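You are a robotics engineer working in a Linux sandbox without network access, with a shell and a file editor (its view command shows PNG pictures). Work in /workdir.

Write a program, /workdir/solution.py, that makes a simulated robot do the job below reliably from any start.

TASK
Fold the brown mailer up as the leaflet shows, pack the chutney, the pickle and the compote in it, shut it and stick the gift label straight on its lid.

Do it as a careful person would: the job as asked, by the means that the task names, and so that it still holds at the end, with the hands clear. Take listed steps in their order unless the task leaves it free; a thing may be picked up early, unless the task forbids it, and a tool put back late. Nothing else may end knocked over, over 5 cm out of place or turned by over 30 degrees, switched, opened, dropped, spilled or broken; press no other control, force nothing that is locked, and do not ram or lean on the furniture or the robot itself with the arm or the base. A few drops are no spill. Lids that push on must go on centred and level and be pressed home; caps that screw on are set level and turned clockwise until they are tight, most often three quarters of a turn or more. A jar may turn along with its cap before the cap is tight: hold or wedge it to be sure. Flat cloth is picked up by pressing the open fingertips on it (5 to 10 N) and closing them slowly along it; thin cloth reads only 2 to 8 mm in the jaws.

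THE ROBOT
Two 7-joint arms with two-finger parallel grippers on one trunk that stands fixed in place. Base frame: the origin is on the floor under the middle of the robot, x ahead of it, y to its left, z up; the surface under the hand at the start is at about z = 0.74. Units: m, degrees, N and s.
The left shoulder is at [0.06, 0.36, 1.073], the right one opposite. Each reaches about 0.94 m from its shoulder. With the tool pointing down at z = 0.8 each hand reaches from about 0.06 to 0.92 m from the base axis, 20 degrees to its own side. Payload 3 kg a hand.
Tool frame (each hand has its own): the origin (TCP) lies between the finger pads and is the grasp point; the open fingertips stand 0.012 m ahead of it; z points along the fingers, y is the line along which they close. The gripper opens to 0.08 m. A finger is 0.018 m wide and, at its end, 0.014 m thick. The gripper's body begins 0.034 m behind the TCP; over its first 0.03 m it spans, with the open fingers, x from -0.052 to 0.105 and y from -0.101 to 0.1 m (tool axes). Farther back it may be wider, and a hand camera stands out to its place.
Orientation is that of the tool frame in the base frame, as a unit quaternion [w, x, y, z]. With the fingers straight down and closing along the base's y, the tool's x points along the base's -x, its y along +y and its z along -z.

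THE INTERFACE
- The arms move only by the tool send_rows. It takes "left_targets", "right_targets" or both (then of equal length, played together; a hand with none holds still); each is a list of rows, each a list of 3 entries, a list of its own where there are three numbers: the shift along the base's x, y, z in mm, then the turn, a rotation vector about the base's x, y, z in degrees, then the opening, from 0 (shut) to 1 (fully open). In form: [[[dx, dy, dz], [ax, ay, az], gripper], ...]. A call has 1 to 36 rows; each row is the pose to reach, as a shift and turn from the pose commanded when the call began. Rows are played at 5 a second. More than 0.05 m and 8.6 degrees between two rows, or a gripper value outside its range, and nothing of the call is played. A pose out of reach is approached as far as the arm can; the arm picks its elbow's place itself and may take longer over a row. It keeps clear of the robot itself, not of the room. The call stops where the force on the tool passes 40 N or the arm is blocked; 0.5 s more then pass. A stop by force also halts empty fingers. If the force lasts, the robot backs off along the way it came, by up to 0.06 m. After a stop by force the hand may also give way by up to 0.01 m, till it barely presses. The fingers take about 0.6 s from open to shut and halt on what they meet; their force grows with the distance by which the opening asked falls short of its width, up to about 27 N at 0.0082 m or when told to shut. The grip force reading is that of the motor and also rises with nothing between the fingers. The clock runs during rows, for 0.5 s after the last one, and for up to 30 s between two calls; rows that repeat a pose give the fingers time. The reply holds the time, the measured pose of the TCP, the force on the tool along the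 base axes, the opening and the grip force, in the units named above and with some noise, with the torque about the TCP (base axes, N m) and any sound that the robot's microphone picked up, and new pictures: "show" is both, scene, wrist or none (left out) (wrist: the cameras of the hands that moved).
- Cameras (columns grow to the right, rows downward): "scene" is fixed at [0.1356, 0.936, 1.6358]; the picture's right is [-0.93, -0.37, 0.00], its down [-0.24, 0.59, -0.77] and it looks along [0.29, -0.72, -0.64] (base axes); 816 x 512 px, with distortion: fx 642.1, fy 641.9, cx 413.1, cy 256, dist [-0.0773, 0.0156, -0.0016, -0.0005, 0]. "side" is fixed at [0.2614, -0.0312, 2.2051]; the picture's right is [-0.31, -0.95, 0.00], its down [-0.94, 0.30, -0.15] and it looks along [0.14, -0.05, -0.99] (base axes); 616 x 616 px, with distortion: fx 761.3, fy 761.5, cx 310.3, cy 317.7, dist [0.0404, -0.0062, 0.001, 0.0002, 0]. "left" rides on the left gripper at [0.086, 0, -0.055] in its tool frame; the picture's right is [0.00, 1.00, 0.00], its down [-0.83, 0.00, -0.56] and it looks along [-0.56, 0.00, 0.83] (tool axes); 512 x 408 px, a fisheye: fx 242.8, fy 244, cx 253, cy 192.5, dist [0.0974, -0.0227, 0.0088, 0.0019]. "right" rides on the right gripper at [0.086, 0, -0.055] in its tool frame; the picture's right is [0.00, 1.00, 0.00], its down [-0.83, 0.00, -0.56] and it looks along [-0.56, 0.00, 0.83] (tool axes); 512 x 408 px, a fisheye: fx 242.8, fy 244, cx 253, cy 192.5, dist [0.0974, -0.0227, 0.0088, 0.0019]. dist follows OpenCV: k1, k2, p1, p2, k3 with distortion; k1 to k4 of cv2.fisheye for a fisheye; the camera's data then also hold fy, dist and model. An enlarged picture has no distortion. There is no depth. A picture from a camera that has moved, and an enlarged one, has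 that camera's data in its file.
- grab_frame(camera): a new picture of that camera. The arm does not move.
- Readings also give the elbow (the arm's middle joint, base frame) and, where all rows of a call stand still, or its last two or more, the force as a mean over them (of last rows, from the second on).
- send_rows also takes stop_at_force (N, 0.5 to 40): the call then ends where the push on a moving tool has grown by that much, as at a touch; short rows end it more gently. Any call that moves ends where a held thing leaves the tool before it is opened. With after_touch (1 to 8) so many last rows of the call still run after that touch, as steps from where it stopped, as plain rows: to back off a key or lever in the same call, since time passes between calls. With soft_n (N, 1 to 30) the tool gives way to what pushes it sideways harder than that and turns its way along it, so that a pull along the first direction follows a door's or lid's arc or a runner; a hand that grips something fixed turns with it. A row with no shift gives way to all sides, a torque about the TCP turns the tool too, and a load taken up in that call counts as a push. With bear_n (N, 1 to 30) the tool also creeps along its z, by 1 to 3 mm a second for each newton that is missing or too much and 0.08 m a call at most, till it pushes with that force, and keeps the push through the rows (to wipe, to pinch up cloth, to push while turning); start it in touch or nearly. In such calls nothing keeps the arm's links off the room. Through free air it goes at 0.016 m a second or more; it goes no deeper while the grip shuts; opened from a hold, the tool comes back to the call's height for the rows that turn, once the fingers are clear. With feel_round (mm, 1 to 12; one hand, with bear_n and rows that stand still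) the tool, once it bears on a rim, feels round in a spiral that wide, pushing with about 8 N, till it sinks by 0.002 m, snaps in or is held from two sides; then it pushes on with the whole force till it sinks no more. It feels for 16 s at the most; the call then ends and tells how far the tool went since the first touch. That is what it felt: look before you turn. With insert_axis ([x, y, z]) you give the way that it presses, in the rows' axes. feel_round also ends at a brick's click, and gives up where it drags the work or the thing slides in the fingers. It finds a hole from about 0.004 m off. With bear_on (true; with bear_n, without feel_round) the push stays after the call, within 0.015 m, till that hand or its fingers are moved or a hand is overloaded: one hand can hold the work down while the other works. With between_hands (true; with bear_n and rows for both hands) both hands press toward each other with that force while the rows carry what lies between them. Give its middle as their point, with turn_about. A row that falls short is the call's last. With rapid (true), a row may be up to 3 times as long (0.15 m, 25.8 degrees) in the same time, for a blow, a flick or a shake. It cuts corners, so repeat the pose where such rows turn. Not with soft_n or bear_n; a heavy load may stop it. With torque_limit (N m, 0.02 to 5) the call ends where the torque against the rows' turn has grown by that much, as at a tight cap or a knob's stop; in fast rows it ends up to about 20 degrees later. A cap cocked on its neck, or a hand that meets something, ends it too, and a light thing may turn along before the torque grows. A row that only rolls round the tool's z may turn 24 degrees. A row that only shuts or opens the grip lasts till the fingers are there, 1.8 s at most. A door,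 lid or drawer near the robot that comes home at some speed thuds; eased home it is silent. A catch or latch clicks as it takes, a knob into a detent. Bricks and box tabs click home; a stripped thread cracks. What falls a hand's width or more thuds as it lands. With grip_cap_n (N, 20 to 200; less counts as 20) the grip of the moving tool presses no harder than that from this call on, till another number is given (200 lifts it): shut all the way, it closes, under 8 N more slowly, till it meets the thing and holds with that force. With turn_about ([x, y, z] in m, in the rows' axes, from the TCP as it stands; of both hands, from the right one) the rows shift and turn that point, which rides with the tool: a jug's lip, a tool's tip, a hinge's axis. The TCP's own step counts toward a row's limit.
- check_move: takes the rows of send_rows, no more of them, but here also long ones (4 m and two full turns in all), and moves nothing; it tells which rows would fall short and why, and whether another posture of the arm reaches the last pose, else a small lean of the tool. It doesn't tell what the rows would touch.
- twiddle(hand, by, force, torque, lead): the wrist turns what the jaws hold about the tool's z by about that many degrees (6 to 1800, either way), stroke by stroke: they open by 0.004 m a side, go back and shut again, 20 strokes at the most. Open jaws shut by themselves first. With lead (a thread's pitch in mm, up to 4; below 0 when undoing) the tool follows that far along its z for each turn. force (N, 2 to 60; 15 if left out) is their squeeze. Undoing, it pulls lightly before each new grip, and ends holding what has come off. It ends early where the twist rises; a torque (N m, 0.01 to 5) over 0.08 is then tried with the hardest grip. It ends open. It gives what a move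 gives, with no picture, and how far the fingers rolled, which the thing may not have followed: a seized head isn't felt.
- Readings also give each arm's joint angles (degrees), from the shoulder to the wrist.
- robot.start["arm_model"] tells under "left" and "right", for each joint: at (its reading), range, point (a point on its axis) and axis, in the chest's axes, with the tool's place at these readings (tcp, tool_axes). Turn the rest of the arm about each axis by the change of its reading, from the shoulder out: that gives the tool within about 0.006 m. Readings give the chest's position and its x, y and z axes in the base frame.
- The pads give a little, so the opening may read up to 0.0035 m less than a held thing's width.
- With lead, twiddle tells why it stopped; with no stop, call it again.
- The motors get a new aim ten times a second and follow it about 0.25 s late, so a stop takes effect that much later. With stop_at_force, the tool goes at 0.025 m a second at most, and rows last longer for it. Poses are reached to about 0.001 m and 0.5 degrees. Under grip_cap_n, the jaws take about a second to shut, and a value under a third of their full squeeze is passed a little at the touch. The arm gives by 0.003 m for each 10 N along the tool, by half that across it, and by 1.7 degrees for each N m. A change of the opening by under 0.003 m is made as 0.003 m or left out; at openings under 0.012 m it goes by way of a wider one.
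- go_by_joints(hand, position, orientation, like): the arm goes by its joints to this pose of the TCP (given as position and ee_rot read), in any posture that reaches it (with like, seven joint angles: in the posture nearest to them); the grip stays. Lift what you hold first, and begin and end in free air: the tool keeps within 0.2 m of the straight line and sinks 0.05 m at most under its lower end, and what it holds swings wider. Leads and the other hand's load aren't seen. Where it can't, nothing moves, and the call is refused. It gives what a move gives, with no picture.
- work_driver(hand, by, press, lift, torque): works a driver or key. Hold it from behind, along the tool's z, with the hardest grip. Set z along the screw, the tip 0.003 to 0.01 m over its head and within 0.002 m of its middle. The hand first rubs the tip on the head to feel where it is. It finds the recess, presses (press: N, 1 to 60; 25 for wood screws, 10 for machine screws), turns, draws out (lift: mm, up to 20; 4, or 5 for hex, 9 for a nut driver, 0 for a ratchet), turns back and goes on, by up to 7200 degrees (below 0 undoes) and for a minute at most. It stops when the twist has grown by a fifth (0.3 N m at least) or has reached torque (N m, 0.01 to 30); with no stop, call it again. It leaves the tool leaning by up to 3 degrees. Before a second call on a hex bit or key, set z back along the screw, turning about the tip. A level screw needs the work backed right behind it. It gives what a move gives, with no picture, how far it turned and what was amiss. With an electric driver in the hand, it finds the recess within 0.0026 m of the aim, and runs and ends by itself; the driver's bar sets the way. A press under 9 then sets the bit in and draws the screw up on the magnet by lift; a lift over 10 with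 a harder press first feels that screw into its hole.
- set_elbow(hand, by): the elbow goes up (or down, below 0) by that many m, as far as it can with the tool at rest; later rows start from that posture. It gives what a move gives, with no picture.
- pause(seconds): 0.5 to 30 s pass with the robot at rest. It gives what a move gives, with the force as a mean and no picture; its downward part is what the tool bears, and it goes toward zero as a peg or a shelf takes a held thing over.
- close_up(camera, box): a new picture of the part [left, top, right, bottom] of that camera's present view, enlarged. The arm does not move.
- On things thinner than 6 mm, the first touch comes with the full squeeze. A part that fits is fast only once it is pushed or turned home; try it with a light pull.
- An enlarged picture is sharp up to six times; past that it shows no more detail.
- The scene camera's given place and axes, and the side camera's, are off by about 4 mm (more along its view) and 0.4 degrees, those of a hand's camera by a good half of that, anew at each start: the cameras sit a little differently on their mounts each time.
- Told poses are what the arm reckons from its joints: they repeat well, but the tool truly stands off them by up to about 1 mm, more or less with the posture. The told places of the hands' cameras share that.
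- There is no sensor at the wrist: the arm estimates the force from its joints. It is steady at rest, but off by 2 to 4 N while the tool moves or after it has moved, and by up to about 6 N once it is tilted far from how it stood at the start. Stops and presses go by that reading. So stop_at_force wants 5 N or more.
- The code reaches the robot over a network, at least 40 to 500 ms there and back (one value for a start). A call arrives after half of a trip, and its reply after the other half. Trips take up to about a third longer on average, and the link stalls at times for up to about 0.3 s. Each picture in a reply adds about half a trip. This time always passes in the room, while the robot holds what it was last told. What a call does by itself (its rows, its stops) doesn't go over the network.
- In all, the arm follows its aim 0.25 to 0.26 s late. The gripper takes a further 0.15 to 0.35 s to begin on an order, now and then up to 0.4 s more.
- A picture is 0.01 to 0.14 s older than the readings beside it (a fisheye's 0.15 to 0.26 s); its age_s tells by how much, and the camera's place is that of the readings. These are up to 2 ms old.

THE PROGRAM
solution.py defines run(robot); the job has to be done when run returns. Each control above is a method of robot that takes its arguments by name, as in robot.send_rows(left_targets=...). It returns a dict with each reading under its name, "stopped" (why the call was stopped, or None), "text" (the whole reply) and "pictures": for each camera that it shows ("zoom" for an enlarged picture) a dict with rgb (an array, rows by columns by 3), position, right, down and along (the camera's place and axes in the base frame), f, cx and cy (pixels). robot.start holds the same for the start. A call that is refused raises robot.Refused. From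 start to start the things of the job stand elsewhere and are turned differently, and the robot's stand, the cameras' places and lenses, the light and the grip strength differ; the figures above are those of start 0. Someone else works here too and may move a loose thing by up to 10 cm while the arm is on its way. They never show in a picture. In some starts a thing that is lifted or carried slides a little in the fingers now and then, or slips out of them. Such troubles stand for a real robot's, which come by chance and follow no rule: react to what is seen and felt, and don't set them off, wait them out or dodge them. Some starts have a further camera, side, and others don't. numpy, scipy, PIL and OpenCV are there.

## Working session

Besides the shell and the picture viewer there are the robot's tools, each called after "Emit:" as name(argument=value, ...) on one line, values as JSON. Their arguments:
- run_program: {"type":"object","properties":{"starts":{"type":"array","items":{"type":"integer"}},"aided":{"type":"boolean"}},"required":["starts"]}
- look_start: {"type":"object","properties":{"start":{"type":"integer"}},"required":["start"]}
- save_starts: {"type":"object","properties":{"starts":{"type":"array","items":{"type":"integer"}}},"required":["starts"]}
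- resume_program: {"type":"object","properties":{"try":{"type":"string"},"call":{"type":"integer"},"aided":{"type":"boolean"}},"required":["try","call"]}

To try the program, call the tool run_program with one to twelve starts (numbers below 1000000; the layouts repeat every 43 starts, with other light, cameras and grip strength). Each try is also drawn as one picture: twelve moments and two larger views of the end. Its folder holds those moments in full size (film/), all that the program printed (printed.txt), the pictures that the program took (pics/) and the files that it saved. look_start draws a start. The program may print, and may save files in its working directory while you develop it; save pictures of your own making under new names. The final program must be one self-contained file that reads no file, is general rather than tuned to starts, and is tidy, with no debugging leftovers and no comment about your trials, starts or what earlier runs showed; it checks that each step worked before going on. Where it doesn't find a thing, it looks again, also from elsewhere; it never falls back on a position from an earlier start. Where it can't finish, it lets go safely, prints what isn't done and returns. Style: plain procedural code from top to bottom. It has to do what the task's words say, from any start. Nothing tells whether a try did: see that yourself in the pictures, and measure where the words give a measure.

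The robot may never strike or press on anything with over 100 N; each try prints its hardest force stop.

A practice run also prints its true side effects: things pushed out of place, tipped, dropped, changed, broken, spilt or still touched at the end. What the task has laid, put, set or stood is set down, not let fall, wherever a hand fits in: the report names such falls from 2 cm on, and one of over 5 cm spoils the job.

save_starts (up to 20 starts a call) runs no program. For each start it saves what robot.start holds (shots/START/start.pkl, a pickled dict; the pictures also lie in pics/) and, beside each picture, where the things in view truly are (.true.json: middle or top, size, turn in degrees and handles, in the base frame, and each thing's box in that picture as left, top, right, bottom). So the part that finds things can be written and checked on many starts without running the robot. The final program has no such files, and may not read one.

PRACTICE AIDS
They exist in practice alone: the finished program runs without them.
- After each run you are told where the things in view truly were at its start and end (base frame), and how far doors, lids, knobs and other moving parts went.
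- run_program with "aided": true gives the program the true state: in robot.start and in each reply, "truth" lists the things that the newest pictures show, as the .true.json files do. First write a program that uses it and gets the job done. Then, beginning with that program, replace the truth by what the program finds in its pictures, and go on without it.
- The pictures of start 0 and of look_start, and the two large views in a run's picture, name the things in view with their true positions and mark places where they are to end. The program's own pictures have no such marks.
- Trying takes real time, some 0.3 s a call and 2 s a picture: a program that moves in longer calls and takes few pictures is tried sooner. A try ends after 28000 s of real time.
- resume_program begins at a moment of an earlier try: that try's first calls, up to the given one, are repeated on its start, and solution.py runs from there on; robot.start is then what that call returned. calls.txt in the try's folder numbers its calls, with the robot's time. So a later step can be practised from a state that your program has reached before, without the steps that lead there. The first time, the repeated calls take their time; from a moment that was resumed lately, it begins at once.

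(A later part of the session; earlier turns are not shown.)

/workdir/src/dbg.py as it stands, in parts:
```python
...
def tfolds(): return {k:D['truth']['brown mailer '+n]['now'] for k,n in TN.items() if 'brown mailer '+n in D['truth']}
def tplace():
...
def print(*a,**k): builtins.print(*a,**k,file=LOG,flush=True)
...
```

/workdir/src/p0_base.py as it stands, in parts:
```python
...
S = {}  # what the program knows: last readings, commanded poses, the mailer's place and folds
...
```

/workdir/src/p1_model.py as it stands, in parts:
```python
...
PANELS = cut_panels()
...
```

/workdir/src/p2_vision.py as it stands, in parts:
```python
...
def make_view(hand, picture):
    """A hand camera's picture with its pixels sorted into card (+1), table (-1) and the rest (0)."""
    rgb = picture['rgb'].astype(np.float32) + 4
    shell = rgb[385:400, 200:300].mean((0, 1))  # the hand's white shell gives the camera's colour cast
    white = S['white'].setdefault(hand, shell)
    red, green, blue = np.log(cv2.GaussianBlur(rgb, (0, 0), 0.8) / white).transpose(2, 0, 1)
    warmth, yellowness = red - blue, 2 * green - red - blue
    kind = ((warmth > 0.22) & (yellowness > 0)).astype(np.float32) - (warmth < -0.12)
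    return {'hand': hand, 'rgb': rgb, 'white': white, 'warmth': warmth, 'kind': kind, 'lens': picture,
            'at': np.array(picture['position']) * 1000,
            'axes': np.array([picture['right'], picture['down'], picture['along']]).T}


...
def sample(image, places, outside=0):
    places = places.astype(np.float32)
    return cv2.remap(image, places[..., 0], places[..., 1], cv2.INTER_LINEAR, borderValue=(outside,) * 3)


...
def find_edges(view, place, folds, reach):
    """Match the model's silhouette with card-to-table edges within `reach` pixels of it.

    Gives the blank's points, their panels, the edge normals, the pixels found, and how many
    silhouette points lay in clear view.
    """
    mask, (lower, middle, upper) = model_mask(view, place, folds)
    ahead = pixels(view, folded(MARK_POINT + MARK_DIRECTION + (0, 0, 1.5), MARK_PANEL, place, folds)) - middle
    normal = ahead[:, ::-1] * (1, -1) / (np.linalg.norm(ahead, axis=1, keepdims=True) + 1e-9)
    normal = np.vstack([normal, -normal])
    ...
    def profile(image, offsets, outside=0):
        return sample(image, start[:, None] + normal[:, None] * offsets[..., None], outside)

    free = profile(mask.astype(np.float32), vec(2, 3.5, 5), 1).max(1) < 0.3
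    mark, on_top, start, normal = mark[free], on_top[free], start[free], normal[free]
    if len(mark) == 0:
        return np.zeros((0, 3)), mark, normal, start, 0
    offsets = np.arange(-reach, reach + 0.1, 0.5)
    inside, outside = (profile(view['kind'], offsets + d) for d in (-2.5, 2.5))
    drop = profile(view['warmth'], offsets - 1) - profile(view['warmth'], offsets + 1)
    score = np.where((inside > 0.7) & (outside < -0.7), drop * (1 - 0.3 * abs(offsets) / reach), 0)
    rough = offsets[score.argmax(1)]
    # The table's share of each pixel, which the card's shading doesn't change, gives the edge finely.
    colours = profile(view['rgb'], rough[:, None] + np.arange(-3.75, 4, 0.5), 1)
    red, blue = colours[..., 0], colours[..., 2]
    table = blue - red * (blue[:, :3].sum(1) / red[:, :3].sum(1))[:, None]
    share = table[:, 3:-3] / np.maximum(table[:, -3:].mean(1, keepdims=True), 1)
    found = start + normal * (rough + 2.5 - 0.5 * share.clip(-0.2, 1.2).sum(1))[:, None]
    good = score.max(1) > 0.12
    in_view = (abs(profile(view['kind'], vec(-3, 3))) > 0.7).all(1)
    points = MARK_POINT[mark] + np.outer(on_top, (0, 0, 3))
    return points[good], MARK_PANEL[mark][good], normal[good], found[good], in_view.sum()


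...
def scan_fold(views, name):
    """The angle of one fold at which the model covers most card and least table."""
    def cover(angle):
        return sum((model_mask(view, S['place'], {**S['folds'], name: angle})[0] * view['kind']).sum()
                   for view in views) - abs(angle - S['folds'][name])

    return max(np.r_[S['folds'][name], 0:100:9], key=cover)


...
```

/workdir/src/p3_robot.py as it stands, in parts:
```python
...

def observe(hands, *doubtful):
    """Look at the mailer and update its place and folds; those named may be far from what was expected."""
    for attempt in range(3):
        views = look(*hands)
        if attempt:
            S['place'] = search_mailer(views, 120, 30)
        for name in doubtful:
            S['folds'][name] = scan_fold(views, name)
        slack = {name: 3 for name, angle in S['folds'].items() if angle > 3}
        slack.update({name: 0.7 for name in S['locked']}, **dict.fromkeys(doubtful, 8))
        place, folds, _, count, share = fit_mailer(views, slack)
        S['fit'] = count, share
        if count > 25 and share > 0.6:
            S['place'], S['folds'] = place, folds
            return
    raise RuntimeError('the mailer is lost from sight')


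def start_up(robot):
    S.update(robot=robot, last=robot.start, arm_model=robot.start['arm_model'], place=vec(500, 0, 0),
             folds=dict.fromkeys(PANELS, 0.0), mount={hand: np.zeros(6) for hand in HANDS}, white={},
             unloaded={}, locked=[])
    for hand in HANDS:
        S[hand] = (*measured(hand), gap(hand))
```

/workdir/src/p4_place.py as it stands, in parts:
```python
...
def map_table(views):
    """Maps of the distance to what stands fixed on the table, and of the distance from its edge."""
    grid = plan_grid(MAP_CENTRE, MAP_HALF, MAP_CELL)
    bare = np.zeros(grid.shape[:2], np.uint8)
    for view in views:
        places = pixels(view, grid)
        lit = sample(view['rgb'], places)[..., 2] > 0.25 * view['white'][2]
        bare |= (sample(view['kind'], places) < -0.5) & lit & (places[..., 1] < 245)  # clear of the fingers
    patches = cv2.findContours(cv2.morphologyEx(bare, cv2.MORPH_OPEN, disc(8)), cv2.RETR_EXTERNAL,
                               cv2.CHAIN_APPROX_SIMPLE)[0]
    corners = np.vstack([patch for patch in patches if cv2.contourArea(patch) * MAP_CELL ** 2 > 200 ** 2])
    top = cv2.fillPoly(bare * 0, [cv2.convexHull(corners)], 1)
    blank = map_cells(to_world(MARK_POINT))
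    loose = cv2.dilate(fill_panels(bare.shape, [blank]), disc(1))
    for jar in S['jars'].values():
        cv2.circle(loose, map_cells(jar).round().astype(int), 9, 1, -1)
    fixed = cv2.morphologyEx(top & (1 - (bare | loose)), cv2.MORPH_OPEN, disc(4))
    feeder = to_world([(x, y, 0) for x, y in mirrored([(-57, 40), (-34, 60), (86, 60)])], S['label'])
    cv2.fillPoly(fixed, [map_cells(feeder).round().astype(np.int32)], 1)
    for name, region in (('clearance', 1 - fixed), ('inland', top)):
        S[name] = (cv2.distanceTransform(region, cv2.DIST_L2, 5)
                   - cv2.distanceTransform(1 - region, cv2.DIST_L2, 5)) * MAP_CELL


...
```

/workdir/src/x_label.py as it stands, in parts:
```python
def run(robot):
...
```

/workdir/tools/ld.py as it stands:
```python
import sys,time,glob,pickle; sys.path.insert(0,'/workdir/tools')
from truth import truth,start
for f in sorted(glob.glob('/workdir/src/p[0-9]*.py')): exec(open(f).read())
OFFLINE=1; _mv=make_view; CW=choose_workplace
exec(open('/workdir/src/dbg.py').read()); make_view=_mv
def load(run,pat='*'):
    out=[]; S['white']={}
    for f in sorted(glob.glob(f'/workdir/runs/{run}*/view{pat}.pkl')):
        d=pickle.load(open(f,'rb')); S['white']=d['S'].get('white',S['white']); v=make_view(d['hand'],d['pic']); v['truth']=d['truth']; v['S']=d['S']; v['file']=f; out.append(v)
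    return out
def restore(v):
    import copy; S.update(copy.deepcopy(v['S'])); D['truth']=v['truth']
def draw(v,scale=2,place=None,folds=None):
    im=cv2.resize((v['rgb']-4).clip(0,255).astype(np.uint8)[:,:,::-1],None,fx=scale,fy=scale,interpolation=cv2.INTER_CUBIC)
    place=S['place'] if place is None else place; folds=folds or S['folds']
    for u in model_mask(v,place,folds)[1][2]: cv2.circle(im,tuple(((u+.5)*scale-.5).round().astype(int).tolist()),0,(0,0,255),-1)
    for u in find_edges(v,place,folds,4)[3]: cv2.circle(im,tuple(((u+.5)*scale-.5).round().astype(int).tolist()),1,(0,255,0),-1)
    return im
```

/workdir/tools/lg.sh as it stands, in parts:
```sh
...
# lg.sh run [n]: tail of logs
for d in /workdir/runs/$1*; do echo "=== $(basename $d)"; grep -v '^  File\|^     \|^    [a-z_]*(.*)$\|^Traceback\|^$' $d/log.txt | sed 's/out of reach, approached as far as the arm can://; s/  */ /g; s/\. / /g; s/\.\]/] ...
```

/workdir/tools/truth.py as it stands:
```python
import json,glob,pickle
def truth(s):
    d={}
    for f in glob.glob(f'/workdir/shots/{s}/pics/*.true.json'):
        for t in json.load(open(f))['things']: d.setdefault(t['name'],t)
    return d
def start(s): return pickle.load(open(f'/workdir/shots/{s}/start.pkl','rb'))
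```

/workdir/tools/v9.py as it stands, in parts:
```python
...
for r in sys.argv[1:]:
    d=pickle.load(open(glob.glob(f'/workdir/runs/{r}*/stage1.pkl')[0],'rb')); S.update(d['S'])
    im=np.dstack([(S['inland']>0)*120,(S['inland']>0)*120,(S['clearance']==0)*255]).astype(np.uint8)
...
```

View /workdir/view/a.png

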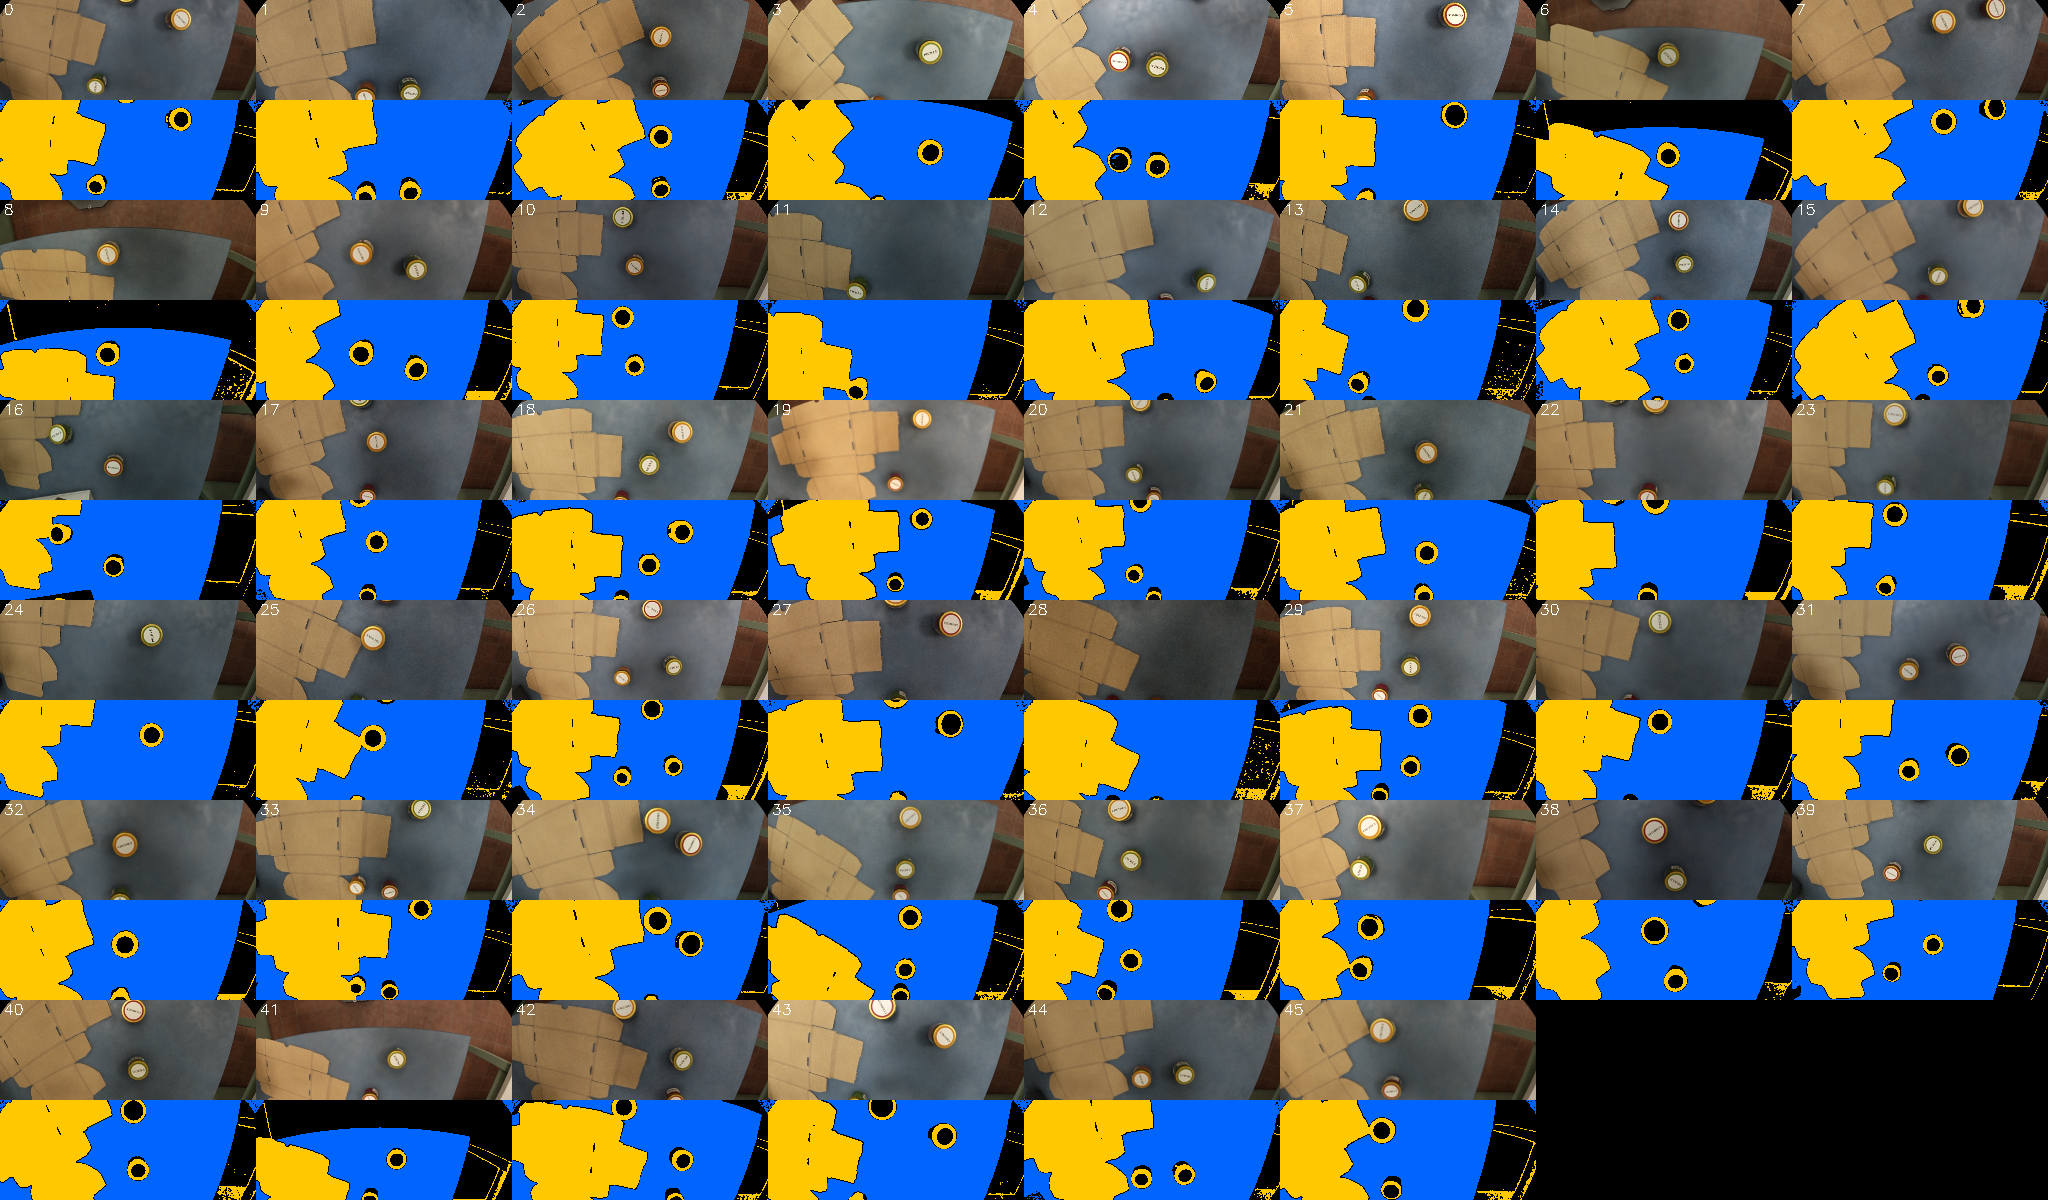

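```bash
cd /workdir; cat > /tmp/a.py <<'E'
exec(open('/workdir/tools/ld.py').read())
ims=[]
for (r,n) in [('072_start41','130l'),('072_start41','222r'),('072_start41','123l'),('072_start12','1*l'),('072_start16','1*r'),('072_start20','2*l'),('072_start31','2*r'),('072_start12','3*l')]:
    v=load(r,n)[-1]
    R,G,B=np.log(cv2.GaussianBlur(v['rgb'],(0,0),.8)/v['white']).transpose(2,0,1)
    h=np.histogram2d(-(2*G-R-B)[:300].ravel(),(R-B)[:300].ravel(),bins=(120,200),range=[[-.6,.6],[-.6,1.4]])[0]
    im=cv2.applyColorMap(cv2.resize((np.log1p(h)*40).clip(0,255).astype(np.uint8),None,fx=2,fy=2,interpolation=0),cv2.COLORMAP_INFERNO)
    im[::20,::4]=120; im[::4,::40]=120; im[120]=200; im[:,120]=200
    ims.append(im)
cv2.imwrite('view/a.png',np.vstack([np.hstack(ims[:4]),np.hstack(ims[4:])]))
E
python3 /tmp/a.py 2>&1 | tail -3
```

```text
(no output)
```

View /workdir/view/a.png

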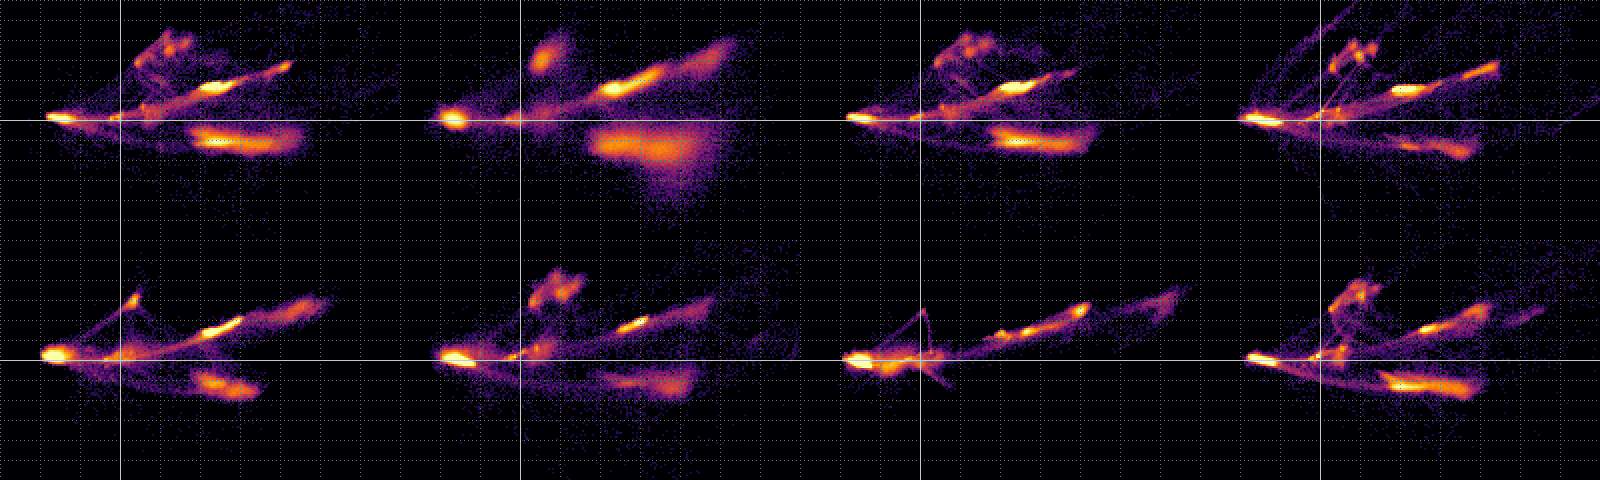

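```bash
cd /workdir; cat > tools/vt.py <<'E'
# offline re-run of observe() on stored views:  vt.py run [run...]
exec(open('/workdir/tools/ld.py').read())
import re,os
from multiprocessing import Pool
def job(a):
    d,n,hands,names=a
    vs=[load(d,'%03d%s'%(n-len(hands)+1+i,h[0])) for i,h in enumerate(hands)]
    if not all(vs): return None
    vs=[v[0] for v in vs]; restore(vs[-1]); S['locked']=[k for k in S['folds'] if S['folds'][k]==90]
    global look
    look=lambda *h: vs
    try: _obs(hands,*names)
    except RuntimeError: return d,n,None,None,names
    tp=tplace(); tf=tfolds()
    return d,n,None if tp is None else S['place']-tp,{k:(round(S['folds'][k]),round(tf[k])) for k in names if k in tf},S['fit']
ns={}
src=open('/workdir/src/p3_robot.py').read(); exec(src[src.index('def observe'):src.index('def start_up')].replace('def observe','def _obs'))
fit_mailer=_fit
jobs=[]
for r in sys.argv[1:]:
  for d in sorted(glob.glob(f'/workdir/runs/{r}*')):
    for l in open(d+'/log.txt'):
        m=re.match(r"\[(\d+) \d+s\] observe (\[.*?\]|\(.*?\)) (.*?) ?\d+ \d\.\d\d \|",l)
        if m:
            names=[k for k in PANELS if re.search(r'(^| )'+k+r'( |$)(?!ear)',m[3]) and not(k in('front','back') and 'ear' in m[3])]
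            jobs.append((os.path.basename(d),int(m[1]),list(eval(m[2])),names))
with Pool(8) as p: out=[o for o in p.map(job,jobs) if o]
E=np.array([o[2] for o in out if o[2] is not None]); print(len(out),'rms',np.sqrt((E**2).mean(0)).round(2).tolist(),'max',abs(E).max(0))
for o in out:
    if o[3] is None or (o[2] is not None and abs(o[2]).max()>2.5) or any(abs(a-b)>4 for a,b in o[3].values()): print(*o)
E
nproc; time python3 tools/vt.py 072 2>&1 | cut -c1-200 | tail -50
```

```text
2
176 rms [1.1, 1.23, 0.31] max [11.2 10.9  1.4]
072_start12 100 [ 0.3  1.6 -0.1] {'left back ear': (100, 91)} (np.int64(250), np.float64(1.0080645161290323))
072_start12 155 [-0.2  0.5  0.2] {'right front ear': (99, 91)} (np.int64(322), np.float64(1.0125786163522013))
072_start12 228 [-0.4  1.1 -0.2] {'back': (92, 92), 'front': (100, 91)} (np.int64(209), np.float64(1.0))
072_start12 243 [-0.9  0.4 -0.4] {'left inner': (63, 55)} (np.int64(136), np.float64(0.9855072463768116))
072_start12 260 [-1.1 -0.  -0.6] {'left ridge': (22, 34)} (np.int64(153), np.float64(1.0268456375838926))
072_start12 302 [-0.8 -0.2  0.4] {'right inner': (63, 55)} (np.int64(94), np.float64(0.9494949494949495))
072_start12 318 [-0.1  1.8  0.1] {'right ridge': (90, 82)} (np.int64(146), np.float64(1.006896551724138))
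072_start12 424 [-0.1  0.6 -0.2] {'lid': (99, 91)} (np.int64(253), np.float64(1.0))
072_start16 326 [-0.6 -1.1  0.5] {'right inner': (64, 55)} (np.int64(111), np.float64(0.9568965517241379))
072_start16 343 [ 0.  -0.4  0.3] {'right ridge': (97, 87)} (np.int64(159), np.float64(1.0))
072_start16 460 [1.1 0.4 0.3] {'lid': (85, 91)} (np.int64(289), np.float64(1.0))
072_start20 149 [-0.3  1.1 -0.1] {'right back ear': (99, 91)} (np.int64(243), np.float64(1.0296610169491525))
072_start20 251 [-0.9 -1.1 -0.4] {'left inner': (64, 55)} (np.int64(132), np.float64(0.9565217391304348))
072_start20 267 [-1.  -1.2 -0.8] {'left ridge': (22, 34)} (np.int64(154), np.float64(1.0))
072_start20 284 [ -2.7 -10.9  -1.4] {'left ridge': (7, 37)} (np.int64(177), np.float64(0.946524064171123))
072_start20 291 [-1.9  1.6  0.3] {'left ridge': (8, 32)} (np.int64(112), np.float64(0.7))
072_start20 300 [-0.8  0.7  0.3] {'left ridge': (5, 22)} (np.int64(114), np.float64(0.7169811320754716))
072_start20 307 [-1.2  0.4  0.1] {'left ridge': (-2, 22)} (np.int64(106), np.float64(0.654320987654321))
072_start20 319 [-11.2   0.2   0.1] {'left ridge': (10, 24)} (np.int64(93), np.float64(0.6078431372549019))
072_start31 288 [ 0.8  0.1 -0. ] {'right inner': (63, 56)} (np.int64(94), np.float64(0.8785046728971962))
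072_start31 306 [ 1.4  0.9 -0.2] {'right ridge': (97, 81)} (np.int64(153), np.float64(0.9503105590062112))
072_start41 130 [-0.6 -0.4 -0.4] {'left front ear': (73, 92)} (np.int64(323), np.float64(1.0062305295950156))
072_start41 136 [-0.6 -0.3 -0.5] {'left front ear': (36, 92)} (np.int64(294), np.float64(0.9832775919732442))
072_start41 145 [ 0.  -0.3 -0.5] {'left front ear': (45, 92)} (np.int64(313), np.float64(0.9873817034700315))
072_start41 185 [ 0.1  0.5 -0.4] {'left inner': (23, 9)} (np.int64(304), np.float64(1.0033003300330032))
072_start41 212 [-0.5 -2.2 -0.3] {'right front ear': (18, 29)} (np.int64(270), np.float64(0.9926470588235294))
072_start41 222 [-1.3 -3.1 -0.2] {'right front ear': (36, 92)} (np.int64(270), np.float64(1.007462686567164))
072_start41 229 [-0.8 -2.8 -0.1] {'right front ear': (18, 96)} (np.int64(269), np.float64(1.0))
072_start41 239 [-0.7 -3.2 -0.1] {'right front ear': (36, 99)} (np.int64(267), np.float64(1.0037593984962405))
072_start41 249 [-0.7 -2.9 -0.2] {'right front ear': (45, 101)} (np.int64(265), np.float64(1.0))
072_start41 258 [-0.7 -3.  -0.1] {'right front ear': (27, 102)} (np.int64(269), np.float64(1.0150943396226415))
real	0m13.015s
user	0m23.253s
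sys	0m0.746s
```

```bash
cd /workdir; grep -v '^  File\|^     ' runs/072_start20/log.txt | cut -c1-230 | tail -62 | head -48; cat runs/074_start20/log.txt | cut -c1-200
```

```text
[190 277s] observe ['right'] front 370 1.02 | [-1.6  0.  -0.1] F=42 li=22 rbe=100 ri=25 | F [ 2. -0. 23.] [-1. -1.  0.] sw [5, 5]
== STAGE 3 stand_walls after call 190
[195 288s] hold_flat right  | [-0.8  0.1 -0.1] F=42 li=22 rbe=100/91 ri=25 | F [ 2. -1. -2.] [-7. -5. 28.] sw [-5, 16]
[197 289s] observe ['left'] 365 1.04 | [-1.  -0.1 -0.2] F=42 li=24 rbe=95/91 ri=25 | F [ 2. -1. -2.] [-7. -5. 28.] sw [-5, 16]
[204 302s] raise_wall left back False | [ 0.3 -0.9 -0.8] B=0/17 F=42 li=24 rbe=95/91 ri=25 | F [ 2. -2. -0.] [-5. -3. 27.] sw [14, 17]
[208 305s] observe ('left', 'right') back 271 0.85 | [-0.9  0.2 -0.4] B=17 F=42 li=24 rbe=95/91 ri=25 | F [ 2. -2. -1.] [-6. -4. 28.] sw [-2, 17]
[215 318s] raise_wall left back False | [ 0.9 -0.4 -0.9] B=17/24 F=42 li=24 rbe=95/91 ri=25 | F [ 1. -3.  0.] [-4. -4. 28.] sw [17, 17]
[219 322s] observe ('left', 'right') back 262 0.89 | [-1.1  0.5 -0.4] B=24 F=42 li=24 rbe=95/91 ri=25 | F [-1. -2. -2.] [-4. -4. 28.] sw [-3, 17]
[223 332s] raise_wall left back True | [ 0.1 -0.1 -0.7] B=24 F=42 li=24 rbe=95/91 ri=25 | F [ 5. -5. 13.] [-4. -3. 29.] sw [0, 17]
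[226 337s] observe ['right'] front 205 1.01 | [-1.2  0.3  0.1] F=40 li=24 rbe=95 ri=25 | F [ 1. -3. 16.] [0. 0. 1.] sw [0, 4]
[236 356s] observe ['left'] front back 211 1.00 | [-0.6 -0.2 -0.3] F=92/88 li=24 rbe=95/91 ri=25 | F [-1. -1. -0.] [ 1. -3. 21.] sw [-2, 34]
[236 356s] hold_both_walls  | [-0.6 -0.2 -0.3] F=92/88 li=24 rbe=95/91 ri=25 | F [-1. -1. -0.] [ 1. -3. 21.] sw [-2, 34]
== STAGE 4 fold_left after call 236
[240 364s] bend_flap left  | [-0.5 -0.2 -0.2] lfe=92/85 li=24/72 rbe=95/92 ri=25 | F [ 2. -3. -0.] [ 2. -4. 21.] sw [0, 34]
[243 367s] observe ['left'] left inner 224 1.00 | [-0.5 -0.6 -0.1] F=92/88 li=74/72 rbe=95/92 ri=25 | F [-0. -4. -1.] [ 1. -3. 21.] sw [-2, 34]
[248 377s] raise_side_wall left  | [-0.4 -0.4 -0. ] lo=0/37 li=74/55 rbe=95/92 ri=25 | F [-1. -4. -0.] [ 2. -2. 20.] sw [0, 34]
[251 379s] observe ['left'] left outer left inner 132 0.96 | [-0.9 -1.1 -0.4] F=92/88 lo=36 li=64/55 rbe=95/92 ri=25 | F [ 1. -2. -1.] [ 2. -1. 20.] sw [4, 34]
[255 389s] roll_in left True | [-1.  -0.  -0.4] lo=36/90 lr=0/11 li=64/140 rbe=95/93 ri=25 | F [ 1. -4.  2.] [ 2. -2. 21.] sw [-4, 34]
  STOP 262 stopped in row 2 (left hand): the force on the tool passed its limit at 49 N (the readings are from 
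    mv 262 l[  2.6 116.5  28.1] g27.9 F[ 1. -3.  8.] lr=64 li=111 rbe=86 rfe=84
[264 403s] latch left False | [-1.3 -7.6 -0.1] lfe=92/89 lo=36/51 lr=0/34 li=64/76 rbe=95/82 rfe=91/81 ri=25 | F [-0. -1. -1.] [-0.  0.  8.] sw [4, 34]
[267 406s] observe ['left'] left outer left ridge 162 1.01 | [-0.9 -1.  -0.5] B=91/88 F=92/88 lo=51 lr=20/34 rbe=95/83 rfe=91/82 ri=25 | F [ 1. -2. -2.] [-1. -0.  9.] sw [14, 34]
[271 415s] roll_in left True | [-0.7  1.3 -0.7] lo=51/89 lr=20/48 li=92/110 rbe=95/86 rfe=91/84 ri=25 | F [-1. -2. -1.] [-0. -0.  8.] sw [7, 34]
  STOP 275 stopped in row 5 (left hand): the force on the tool passed its limit at 40 N (the readings are from 
    mv 275 l[  0.4 116.3  28.3] g35.7 F[-1. -2.  3.] lr=67 li=103 rbe=75 rfe=78
  STOP 277 stopped in row 1 (left hand): the force on the tool passed its limit at 40 N (the readings are from 
    mv 277 l[  0.3 118.1  28.3] g28.8 F[ 1. -2.  2.] lr=67 li=104 rbe=69 rfe=78
  STOP 279 stopped in row 3 (left hand): the force on the tool passed its limit at 45 N (the readings are from 
    mv 279 l[  0.7 116.8  28.3] g19.8 F[-1. -2.  6.] lr=69 li=104 rbe=66 rfe=78
[281 432s] latch left False | [  0.  -14.7   2.7] lfe=92/85 lo=51 lr=20/37 li=92/70 rbe=95/65 rfe=91/78 ri=25 | F [ 1. -2. -2.] [-1.  0.  8.] sw [16, 34]
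[284 435s] observe ['left'] left outer left ridge 157 0.88 | [ -3.  -14.1  -1.4] B=91/81 lo=42 lr=7/37 li=83/70 rbe=95/66 rfe=91/79 ri=25 | F [ 0. -2. -0.] [-0. -0.  7.] sw [31, 34]
  STOP 288 stopped in row 6 (left hand): the force on the tool passed its limit at 57 N (the readings are from 
    mv 288 l[ 2.  90.4 55.3] g40.8 F[1. 2. 5.] lbe=93 lr=17 li=103 rbe=78 rfe=86
[288 445s] roll_in left False | [-3.8 -2.9 -1.7] lbe=89/93 lo=42/91 lr=7/17 li=83/103 rbe=95/78 rfe=91/86 ri=25 | F [1. 2. 5.] [ 1. -2.  3.] sw [16, 34]
   fit 108 0.72 [416.1 206.   -0. ]
[291 448s] observe ['left'] left outer left ridge 108 0.72 | [-1.5  1.6  0.5] B=91/79 F=92/73 lo=54 lr=9/32 rbe=95/78 rfe=91/86 ri=25 | F [-0. -2. -2.] [-0.  2.  5.] sw [31, 34]
  STOP 295 stopped in row 5 (left hand): the force on the tool passed its limit at 55 N (the readings are from 
    mv 295 l[ 0.7 86.8 59.5] g38.7 F[-1. -0. -0.] lr=6 li=112 rbe=78 rfe=86
[295 457s] roll_in left False | [-1.9  2.6 -0. ] lo=54/90 lr=9/6 li=90/112 rbe=95/78 rfe=91/86 ri=25 | F [-1. -0. -0.] [ 1. -1.  2.] sw [16, 34]
   fit 77 0.49 [420.2 203.1   2.7]
   fit 114 0.72 [412.5 202.6   2.5]
[300 462s] observe ['left'] left outer left ridge 114 0.72 | [-0.8  0.7  0.4] B=91/78 F=92/71 lo=53 lr=7/22 rbe=95/78 rfe=91/87 ri=25 | F [ 0. -2. -0.] [2. 1. 4.] sw [35, 34]
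  STOP 304 stopped in row 4 (left hand): the force on the tool passed its limit at 62 N (the readings are from 
    mv 304 l[ 1.  78.9 68.4] g42.3 F[ 2. -4.  6.] lbe=146 lfe=135 lo=102 lr=16 li=73 rbe=72 rfe=87
[304 472s] roll_in left False | [ 1.5 -4.7  1.4] lbe=89/146 lfe=92/135 lo=53/102 lr=7/16 li=88/73 rbe=95/72 rfe=91/87 ri=25 | F [ 2. -4.  6.] [ 1. -1.  4.] sw [18, 34]
   fit 106 0.65 [406.6 205.6   2.6]
[307 475s] observe ['left'] left outer left ridge 106 0.65 | [-1.3  0.4  0.1] B=91/72 lo=55 lr=-2/22 li=89/71 rbe=95/74 rfe=91/87 ri=25 | F [ 1. -3. -0.] [ 1. -1.  6.] sw [37, 34]
  STOP 312 stopped in row 3 (left hand): the force on the tool passed its limit at 48 N (the readings are from 
  257  A y91.5 z33.5 g16.8 G11 F[ 3. -8. -2.] tab[87.9  8.6] o90.5 r34.9 i131.2 box[-0.5  2.5  0. ] BNone FNone ears 90.2 90.2 H[ 1.  2. 19.]
  258  A y72.7 z33.7 g60.3 G0 F[ 2. -3. -1.] tab[66.4 21.2] o88.3 r24.5 i120.4 box[-0.5  2.5  0. ] BNone FNone ears 89.5 90.1 H[ 1.  2. 19.]
  259  A y89.3 z30.3 g55.2 G1 F[-3. -4. 19.] tab[85.6  9.4] o90.4 r33.6 i130.4 box[-0.5  2.5  0. ] BNone FNone ears 90.0 90.0 H[ 2.  2. 18.]
  260  A y98.3 z29.2 g32.4 G2 F[ -1. -13.  19.] tab[99.3  5.2] o90.4 r54.1 i122.9 box[-0.5  3.   0. ] BNone FNone ears 90.1 90.0 H[ 1.  1. 19.]
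  261  A y99.6 z28.8 g29.4 G2 F[ -1. -14.  22.] tab[101.7   4.7] o90.4 r58.7 i120.5 box[-0.5  3.   0. ] BNone FNone ears 90.0 90.0 H[ 2.  1. 18.]
  262  A y99.5 z27.6 g28.8 G1 F[-1. -9. 34.] tab[101.5   3.6] o89.9 r69.9 i109.6 box[-0.5  3.   0. ] BNone FNone ears 89.6 89.6 H[ 2.  1. 18.]
  263  A y99.3 z27.6 g28.8 G1 F[-4. -7. 35.] tab[101.4   3.5] o89.9 r70.8 i108.6 box[-0.5  3.   0. ] BNone FNone ears 89.6 89.6 H[ 2.  1. 18.]
  264  A y99.3 z27.6 g28.8 G2 F[-1. -4. 31.] tab[101.2   3.4] o89.9 r71.0 i108.3 box[-0.5  3.   0. ] BNone FNone ears 89.6 89.6 H[ 2.  1. 18.]
  SOUND 265 heard: click, click
  265  A y99.1 z25.8 g28.2 G0 F[-1. -2. 26.] tab[102.2   1.2] o89.7 r89.9 i90.5 box[-0.5  3.   0. ] BNone FNone ears 89.6 89.6 H[ 2.  1. 18.]
```

```bash
cd /workdir; for s in 12 16 31; do echo == $s; sed -n '/STAGE 4/,/STAGE 6/p' runs/072_start$s/log.txt | cut -c1-190 | grep -v 'bend_flap\|raise_side'; done
```

```text
== 12
== STAGE 4 fold_left after call 228
[235 364s] observe ['left'] left inner 233 1.01 | [-0.3  0.1 -0. ] F=100/91 li=74/72 rfe=100/92 ri=25 rw=0/-6 | F [-1. -0.  1.] [-5. -1. 22.] sw [-7, 37]
[243 377s] observe ['left'] left outer left inner 136 0.99 | [-0.9  0.4 -0.4] F=100/91 lo=37 li=63/55 rfe=100/92 ri=25 rw=0/-6 | F [-1.  0.  0.] [-4. -1. 20.] sw [-3, 37]
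[247 386s] roll_in left True | [-1.1  0.7 -0.4] F=100 lo=37/90 lr=0/10 li=63/140 rfe=100/92 ri=25 rw=0/-5 | F [-0.  1.  4.] [-3. -1. 23.] sw [-3, 37]
  STOP 255 stopped in row 3 (left hand): the force on the tool passed its limit at 48 N (the readings are from 
    mv 255 l[  3.2 114.3  27.9] g36.6 F[1. 0. 2.] lr=63 li=107 rbe=87 rfe=86 rw=-5
[257 402s] latch left False | [-1.8 -4.5 -0. ] F=100 lo=37/52 lr=0/34 li=63/76 rbe=92/85 rfe=100/84 ri=25 rw=0/-5 | F [-1.  1.  0.] [-0. -0.  7.] sw [-2, 37]
[260 405s] observe ['left'] left outer left ridge 156 1.03 | [-1.1 -0.1 -0.6] F=100/90 lo=51 lr=20/34 rbe=92/84 rfe=100/84 ri=25 rw=0/-5 | F [-1.  0. -0.] [-1.  0.  7.] sw [3, 37]
[264 414s] roll_in left True | [-1.1  2.1 -0.8] F=100 lo=51/89 lr=20/49 li=92/108 rbe=92/87 rfe=100/87 ri=25 rw=0/-5 | F [-1. -0.  0.] [-1. -1.  8.] sw [-16, 37]
  SOUND 269 heard: click, click
  STOP 271 stopped in row 3 (left hand): the force on the tool passed its limit at 52 N (the readings are from 
    mv 271 l[  0.3 115.2  25.8] g27.9 F[1. 0. 0.] rbe=78 rfe=80 rw=-5
[273 428s] latch left False | [-2.  -3.9 -0.3] F=100 lo=51/90 lr=20/88 rbe=92/76 rfe=100/79 ri=25 rw=0/-5 | F [-0.  0. -0.] [-0. -1.  4.] sw [-11, 37]
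[276 431s] observe ['left'] left outer left ridge 174 0.94 | [-0.3 -0.  -0.1] F=100/88 lr=98 rbe=92/77 rfe=100/79 ri=25 rw=0/-5 | F [-0.  0.  0.] [-1. -0.  4.] sw [15, 37]
[280 439s] observe ['right'] 233 0.99 | [-0.6 -0.7  0.3] rfe=100/79 ri=24 rw=0/-5 | F [-0.  1. -0.] [ 0. -0.  1.] sw [15, 20]
== STAGE 5 fold_right after call 280
[285 447s] hold_left_ridge  | [-0.3 -0.6  0.3] rfe=100 ri=24 | F [-1.  1. 14.] [-1.  1.  0.] sw [21, 20]
[287 448s] observe ['right'] 230 1.00 | [-0.3 -0.6  0.3] rfe=100 ri=24 | F [-0.  0. 12.] [-1.  1.  0.] sw [21, 20]
[294 462s] observe ['right'] right inner 156 1.03 | [-0.   0.2  0.1] rfe=100 ri=75/71 | F [-1.  1. 14.] [ 0. -0.  1.] sw [21, 12]
[302 475s] observe ['right'] right outer right inner 93 0.95 | [-0.7 -0.3  0.4] B=90/86 F=90/87 rfe=100 ro=38 ri=63/55 | F [-1.  0. 11.] [-1.  0.  0.] sw [21, 27]
[306 484s] roll_in right True | [-1.  -1.6  0.4] rfe=100/90 ro=38/90 rr=0/14 ri=63/139 | F [-1.  3. 12.] [0. 2. 6.] sw [21, 37]
  SOUND 313 heard: click, click
[315 498s] latch right True | [-0.6  3.4  0.1] rfe=100 ro=38/90 rr=0/82 ri=63/98 rw=0/-5 | F [-2. -0. 10.] [-0.  1.  0.] sw [21, 39]
[318 501s] observe ['right'] right outer right ridge 144 1.01 | [-0.1  1.8  0.1] lr=90/87 li=90/93 rfe=100 rr=90/82 rw=0/-5 | F [-1. -1. 11.] [-1.  1.  0.] sw [21, 38]
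[322 506s] observe ['left'] 149 1.00 | [-0.3  0.5 -0.1] lr=90/87 rr=90/82 ri=90/98 rw=0/-5 | F [-0.  2.  0.] [-1.  1.  1.] sw [25, 38]
== STAGE 6 pack after call 322
== 16
== STAGE 4 fold_left after call 269
[276 401s] observe ['left'] left inner 220 1.01 | [ 0.3 -0.2  0.3] li=73/71 ri=25 rw=0/-7 | F [-1.  1.  1.] [-5. -1. 19.] sw [50, -5]
[284 413s] observe ['left'] left outer left inner 129 0.98 | [-0.1  0.1 -0.1] lo=36 li=55 ri=25 rw=0/-8 | F [-0.  0.  1.] [-3. -0. 19.] sw [52, -5]
[288 423s] roll_in left True | [ 0.2  1.2 -0.3] lo=36/90 lr=0/11 li=55/140 ri=25 rw=0/-6 | F [-2. -0.  6.] [-2. -1. 17.] sw [28, -5]
  SOUND 295 heard: click, click
  STOP 295 stopped in row 2 (left hand): the force on the tool passed its limit at 41 N (the readings are from 
    mv 295 l[  1.2 115.4  26.8] g28.5 F[-2.  3.  1.] rbe=87 rfe=88 rw=-6
[297 436s] latch left True | [ 0.2 -2.8 -0.2] lo=36/90 lr=0/89 li=55/91 rbe=91/87 rfe=92/88 ri=25 rw=0/-6 | F [1. 3. 1.] [-2. -1.  5.] sw [35, -5]
[300 439s] observe ['left'] left outer left ridge 144 0.91 | [1.3 0.3 0.2] lr=98 rbe=91/87 rfe=92/88 ri=25 rw=0/-6 | F [-2.  1.  2.] [-1. -1.  5.] sw [42, -5]
[304 446s] observe ['right'] 237 1.02 | [-0.4 -0.6  0.4] rfe=92/88 ri=23 rw=0/-6 | F [-1.  2.  2.] [ 0. -1.  3.] sw [42, 33]
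== STAGE 5 fold_right after call 304
[309 453s] hold_left_ridge  | [-0.2 -0.7  0.3] ri=23 rw=0/-6 | F [-2.  1. 12.] [1. 1. 2.] sw [36, 33]
[311 454s] observe ['right'] 243 1.03 | [-0.1 -1.1  0.3] ri=23 rw=0/-6 | F [-2.  1. 12.] [1. 1. 2.] sw [36, 33]
[318 466s] observe ['right'] right inner 184 1.10 | [ 0.3 -0.3  0.2] ri=74/71 | F [-1.  1. 12.] [1. 1. 3.] sw [36, 28]
[326 479s] observe ['right'] right outer right inner 111 0.95 | [-0.6 -1.1  0.6] ro=37 ri=64/55 | F [ 1.  2. 14.] [-0.  0.  2.] sw [36, 35]
[331 490s] roll_in right True | [-0.3 -1.4  0.7] ro=37/90 rr=0/13 ri=64/140 | F [-2.  1. 12.] [-2.  3.  7.] sw [36, -27]
  SOUND 337 heard: click, click
[339 504s] latch right True | [-0.3  2.6  0.7] ro=37/90 rr=0/87 ri=64/92 rw=0/-6 | F [-3.  0. 12.] [ 1. -1.  2.] sw [36, -25]
[343 509s] observe ['right'] right outer right ridge 159 1.00 | [ 0.  -0.5  0.3] rr=98/87 rw=0/-6 | F [-3. -1. 10.] [-0.  0.  2.] sw [36, -10]
[347 513s] observe ['left'] 147 1.00 | [0.2 0.2 0.1] lr=90/87 rr=90/87 rw=0/-6 | F [-0.  2.  1.] [-1. -0.  2.] sw [40, -10]
== STAGE 6 pack after call 347
== 31
== STAGE 4 fold_left after call 231
[238 426s] observe ['left'] left inner 226 1.02 | [ 0.2  0.3 -0.3] li=75/72 ri=24 rw=0/-7 | F [ 1. -2. -1.] [-2. -2. 14.] sw [2, -34]
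[246 441s] observe ['left'] left outer left inner 140 0.96 | [-0.5  0.  -0.4] lo=36 li=55 ri=24 rw=0/-7 | F [-0. -2.  2.] [-0. -1. 13.] sw [5, -34]
[250 451s] roll_in left True | [-1.2  1.2 -0.5] lo=36/90 lr=0/11 li=55/140 ri=24 rw=0/-7 | F [ 1. -4.  3.] [ 1. -1. 13.] sw [-24, -34]
  SOUND 257 heard: click, click
  STOP 257 stopped in row 2 (left hand): the force on the tool passed its limit at 48 N (the readings are from 
    mv 257 l[  0.5 116.7  25.7] g28.9 F[-1. -5. -2.] rbe=88 rfe=87 rw=-7
[259 467s] latch left True | [-2.2 -4.   0.1] lo=36/90 lr=0/90 li=55/89 rbe=92/84 rfe=92/84 ri=24 rw=0/-7 | F [-2. -1. -1.] [ 4. -1.  3.] sw [-19, -33]
[262 470s] observe ['left'] left outer left ridge 165 0.95 | [ 0.1  0.3 -0.4] lr=98 rbe=92/84 rfe=92/84 ri=24 rw=0/-7 | F [-1. -2.  0.] [ 2. -3.  3.] sw [-19, -33]
[266 479s] observe ['right'] 248 1.00 | [ 0.6 -0.8 -0. ] rfe=92/84 ri=23 rw=0/-6 | F [ 0. -0. -1.] [ 1. -2. -1.] sw [-19, 22]
== STAGE 5 fold_right after call 266
[271 487s] hold_left_ridge  | [0.1 0.1 0.1] ri=23 | F [-2. -3. 12.] [ 2. -2. -0.] sw [16, 22]
[273 488s] observe ['right'] 242 0.98 | [ 0.6 -0.5  0.1] ri=22 | F [-1. -3. 11.] [ 2. -2. -0.] sw [17, 22]
[280 502s] observe ['right'] right inner 177 1.08 | [ 1.   0.2 -0.2] ri=74/71 | F [-1. -1. 10.] [-0.  2. -1.] sw [17, 14]
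[288 516s] observe ['right'] right outer right inner 97 0.90 | [ 0.7 -0.1  0. ] ro=37 ri=63/56 | F [-1. -1. 12.] [-1. -0. -2.] sw [17, 33]
[293 529s] roll_in right True | [ 0.6 -1.7 -0.2] ro=37/90 rr=0/13 ri=63/140 | F [-1.  2. 12.] [1. 2. 6.] sw [17, 34]
  SOUND 301 heard: click, click
[303 548s] latch right True | [1.  4.3 0.1] rbe=92/90 ro=37/90 rr=0/81 ri=63/98 rw=0/-6 | F [-1. -2.  9.] [-1.  2.  0.] sw [17, 44]
[306 551s] observe ['right'] right outer right ridge 165 0.94 | [ 1.4  0.9 -0.2] rr=98/81 rw=0/-6 | F [-2. -2.  8.] [ 2. -0.  2.] sw [17, 44]
[310 556s] observe ['left'] 158 1.00 | [-0.   0.6 -0.2] rr=90/81 ri=90/98 rw=0/-6 | F [ 0. -1. -1.] [-0. -2. -2.] sw [21, 44]
== STAGE 6 pack after call 310
```

```bash
cd /workdir; python3 - <<'E'
import re
p='src/p2_vision.py'; s=open(p).read()
s=s.replace('''"""A hand camera's picture with its pixels sorted into card (+1), table (-1) and the rest (0)."""''','''"""A hand camera's picture with its pixels sorted into card (+1), table or floor (-1) and the rest (0)."""''')
s=s.replace('''    kind = ((warmth > 0.22) & (yellowness > 0)).astype(np.float32) - (warmth < -0.12)
    return {'hand': hand, 'rgb': rgb, 'white': white, 'warmth': warmth, 'kind': kind, 'lens': picture,
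            'at': np.array(picture['position']) * 1000,
''','''    card, floor = (warmth > 0.22) & (yellowness > 0.02), (warmth > 0.22) & (yellowness < -0.02)
    table = warmth < -0.12
    return {'hand': hand, 'rgb': rgb, 'white': white, 'brownness': warmth + 2 * yellowness, 'table': table,
            'kind': card.astype(np.float32) - (table | floor), 'lens': picture,
            'at': np.array(picture['position']) * 1000,
''')
s=s.replace("with card-to-table edges within","with the card's edges within")
s=s.replace("profile(view['warmth'], offsets - 1) - profile(view['warmth'], offsets + 1)","profile(view['brownness'], offsets - 1) - profile(view['brownness'], offsets + 1)")
a=s.index("    # The table's share"); b=s.index("    found = start")
s=s[:a]+'''    # The background's share of each pixel, which the card's shading doesn't change, gives the edge finely.
    colours = profile(view['rgb'], rough[:, None] + np.arange(-3.75, 4, 0.5), 1)
    card = colours[:, :3].mean(1, keepdims=True)
    foreign = colours - card * (colours * card).sum(2, keepdims=True) / (card ** 2).sum(2, keepdims=True)
    ground = foreign[:, -3:].mean(1, keepdims=True)
    share = (foreign[:, 3:-3] * ground).sum(2) / np.maximum((ground ** 2).sum(2), 1)
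'''+s[b:]
s=s.replace("covers most card and least table","covers most card and least background")
s=s.replace("for view in views) - abs(angle - S['folds'][name])","for view in views) - 40 * abs(angle - S['folds'][name]) ** 0.5")
open(p,'w').write(s)
p='src/p4_place.py'; s=open(p).read()
s=s.replace("(sample(view['kind'], places) < -0.5) & lit","(sample(view['table'].astype(np.float32), places) > 0.5) & lit")
open(p,'w').write(s)
E
python3 tools/vt.py 072 2>&1 | sed 's/np\.[a-z0-9]*//g' | cut -c1-200 | tail -50
```

```text
176 rms [2.73, 1.18, 0.31] max [34.6 10.6  1.4]
072_start12 260 [-1.  -0.  -0.6] {'left ridge': (22, 34)} ((152), (1.0133333333333334))
072_start12 302 [-0.7 -0.2  0.4] {'right inner': (63, 55)} ((91), (0.9578947368421052))
072_start12 318 [-0.   2.   0.1] {'right ridge': (90, 82)} ((148), (1.0068027210884354))
072_start20 267 [-1.  -1.2 -0.8] {'left ridge': (22, 34)} ((154), (1.0))
072_start20 284 [ -2.7 -10.6  -1.4] {'left ridge': (7, 37)} ((177), (0.946524064171123))
072_start20 291 [-4.6  1.6  0.8] {'left ridge': (-2, 32)} ((109), (0.6770186335403726))
072_start20 300 None None ['left outer', 'left ridge']
072_start20 307 None None ['left outer', 'left ridge']
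072_start20 319 [-34.6   0.1  -0.4] {'left ridge': (-2, 24)} ((177), (0.6436363636363637))
072_start31 306 [ 1.4  1.  -0.2] {'right ridge': (90, 81)} ((154), (1.013157894736842))
072_start41 136 [ 0.2 -0.9 -0.3] {'left front ear': (82, 92)} ((401), (0.9685990338164251))
072_start41 145 [ 0.6 -1.  -0.3] {'left front ear': (83, 92)} ((424), (1.0))
072_start41 185 [ 0.2  0.5 -0.4] {'left inner': (23, 9)} ((343), (0.985632183908046))
072_start41 222 [-0.2 -2.8 -0.3] {'right front ear': (91, 92)} ((367), (0.963254593175853))
072_start41 229 [-0.  -2.5 -0.2] {'right front ear': (91, 96)} ((369), (1.0))
072_start41 239 [-0.2 -3.  -0.1] {'right front ear': (91, 99)} ((366), (0.976))
072_start41 249 [-0.2 -2.7 -0.2] {'right front ear': (91, 101)} ((359), (0.9917127071823204))
072_start41 258 [-0.3 -2.6 -0.1] {'right front ear': (91, 102)} ((359), (0.9755434782608695))
```

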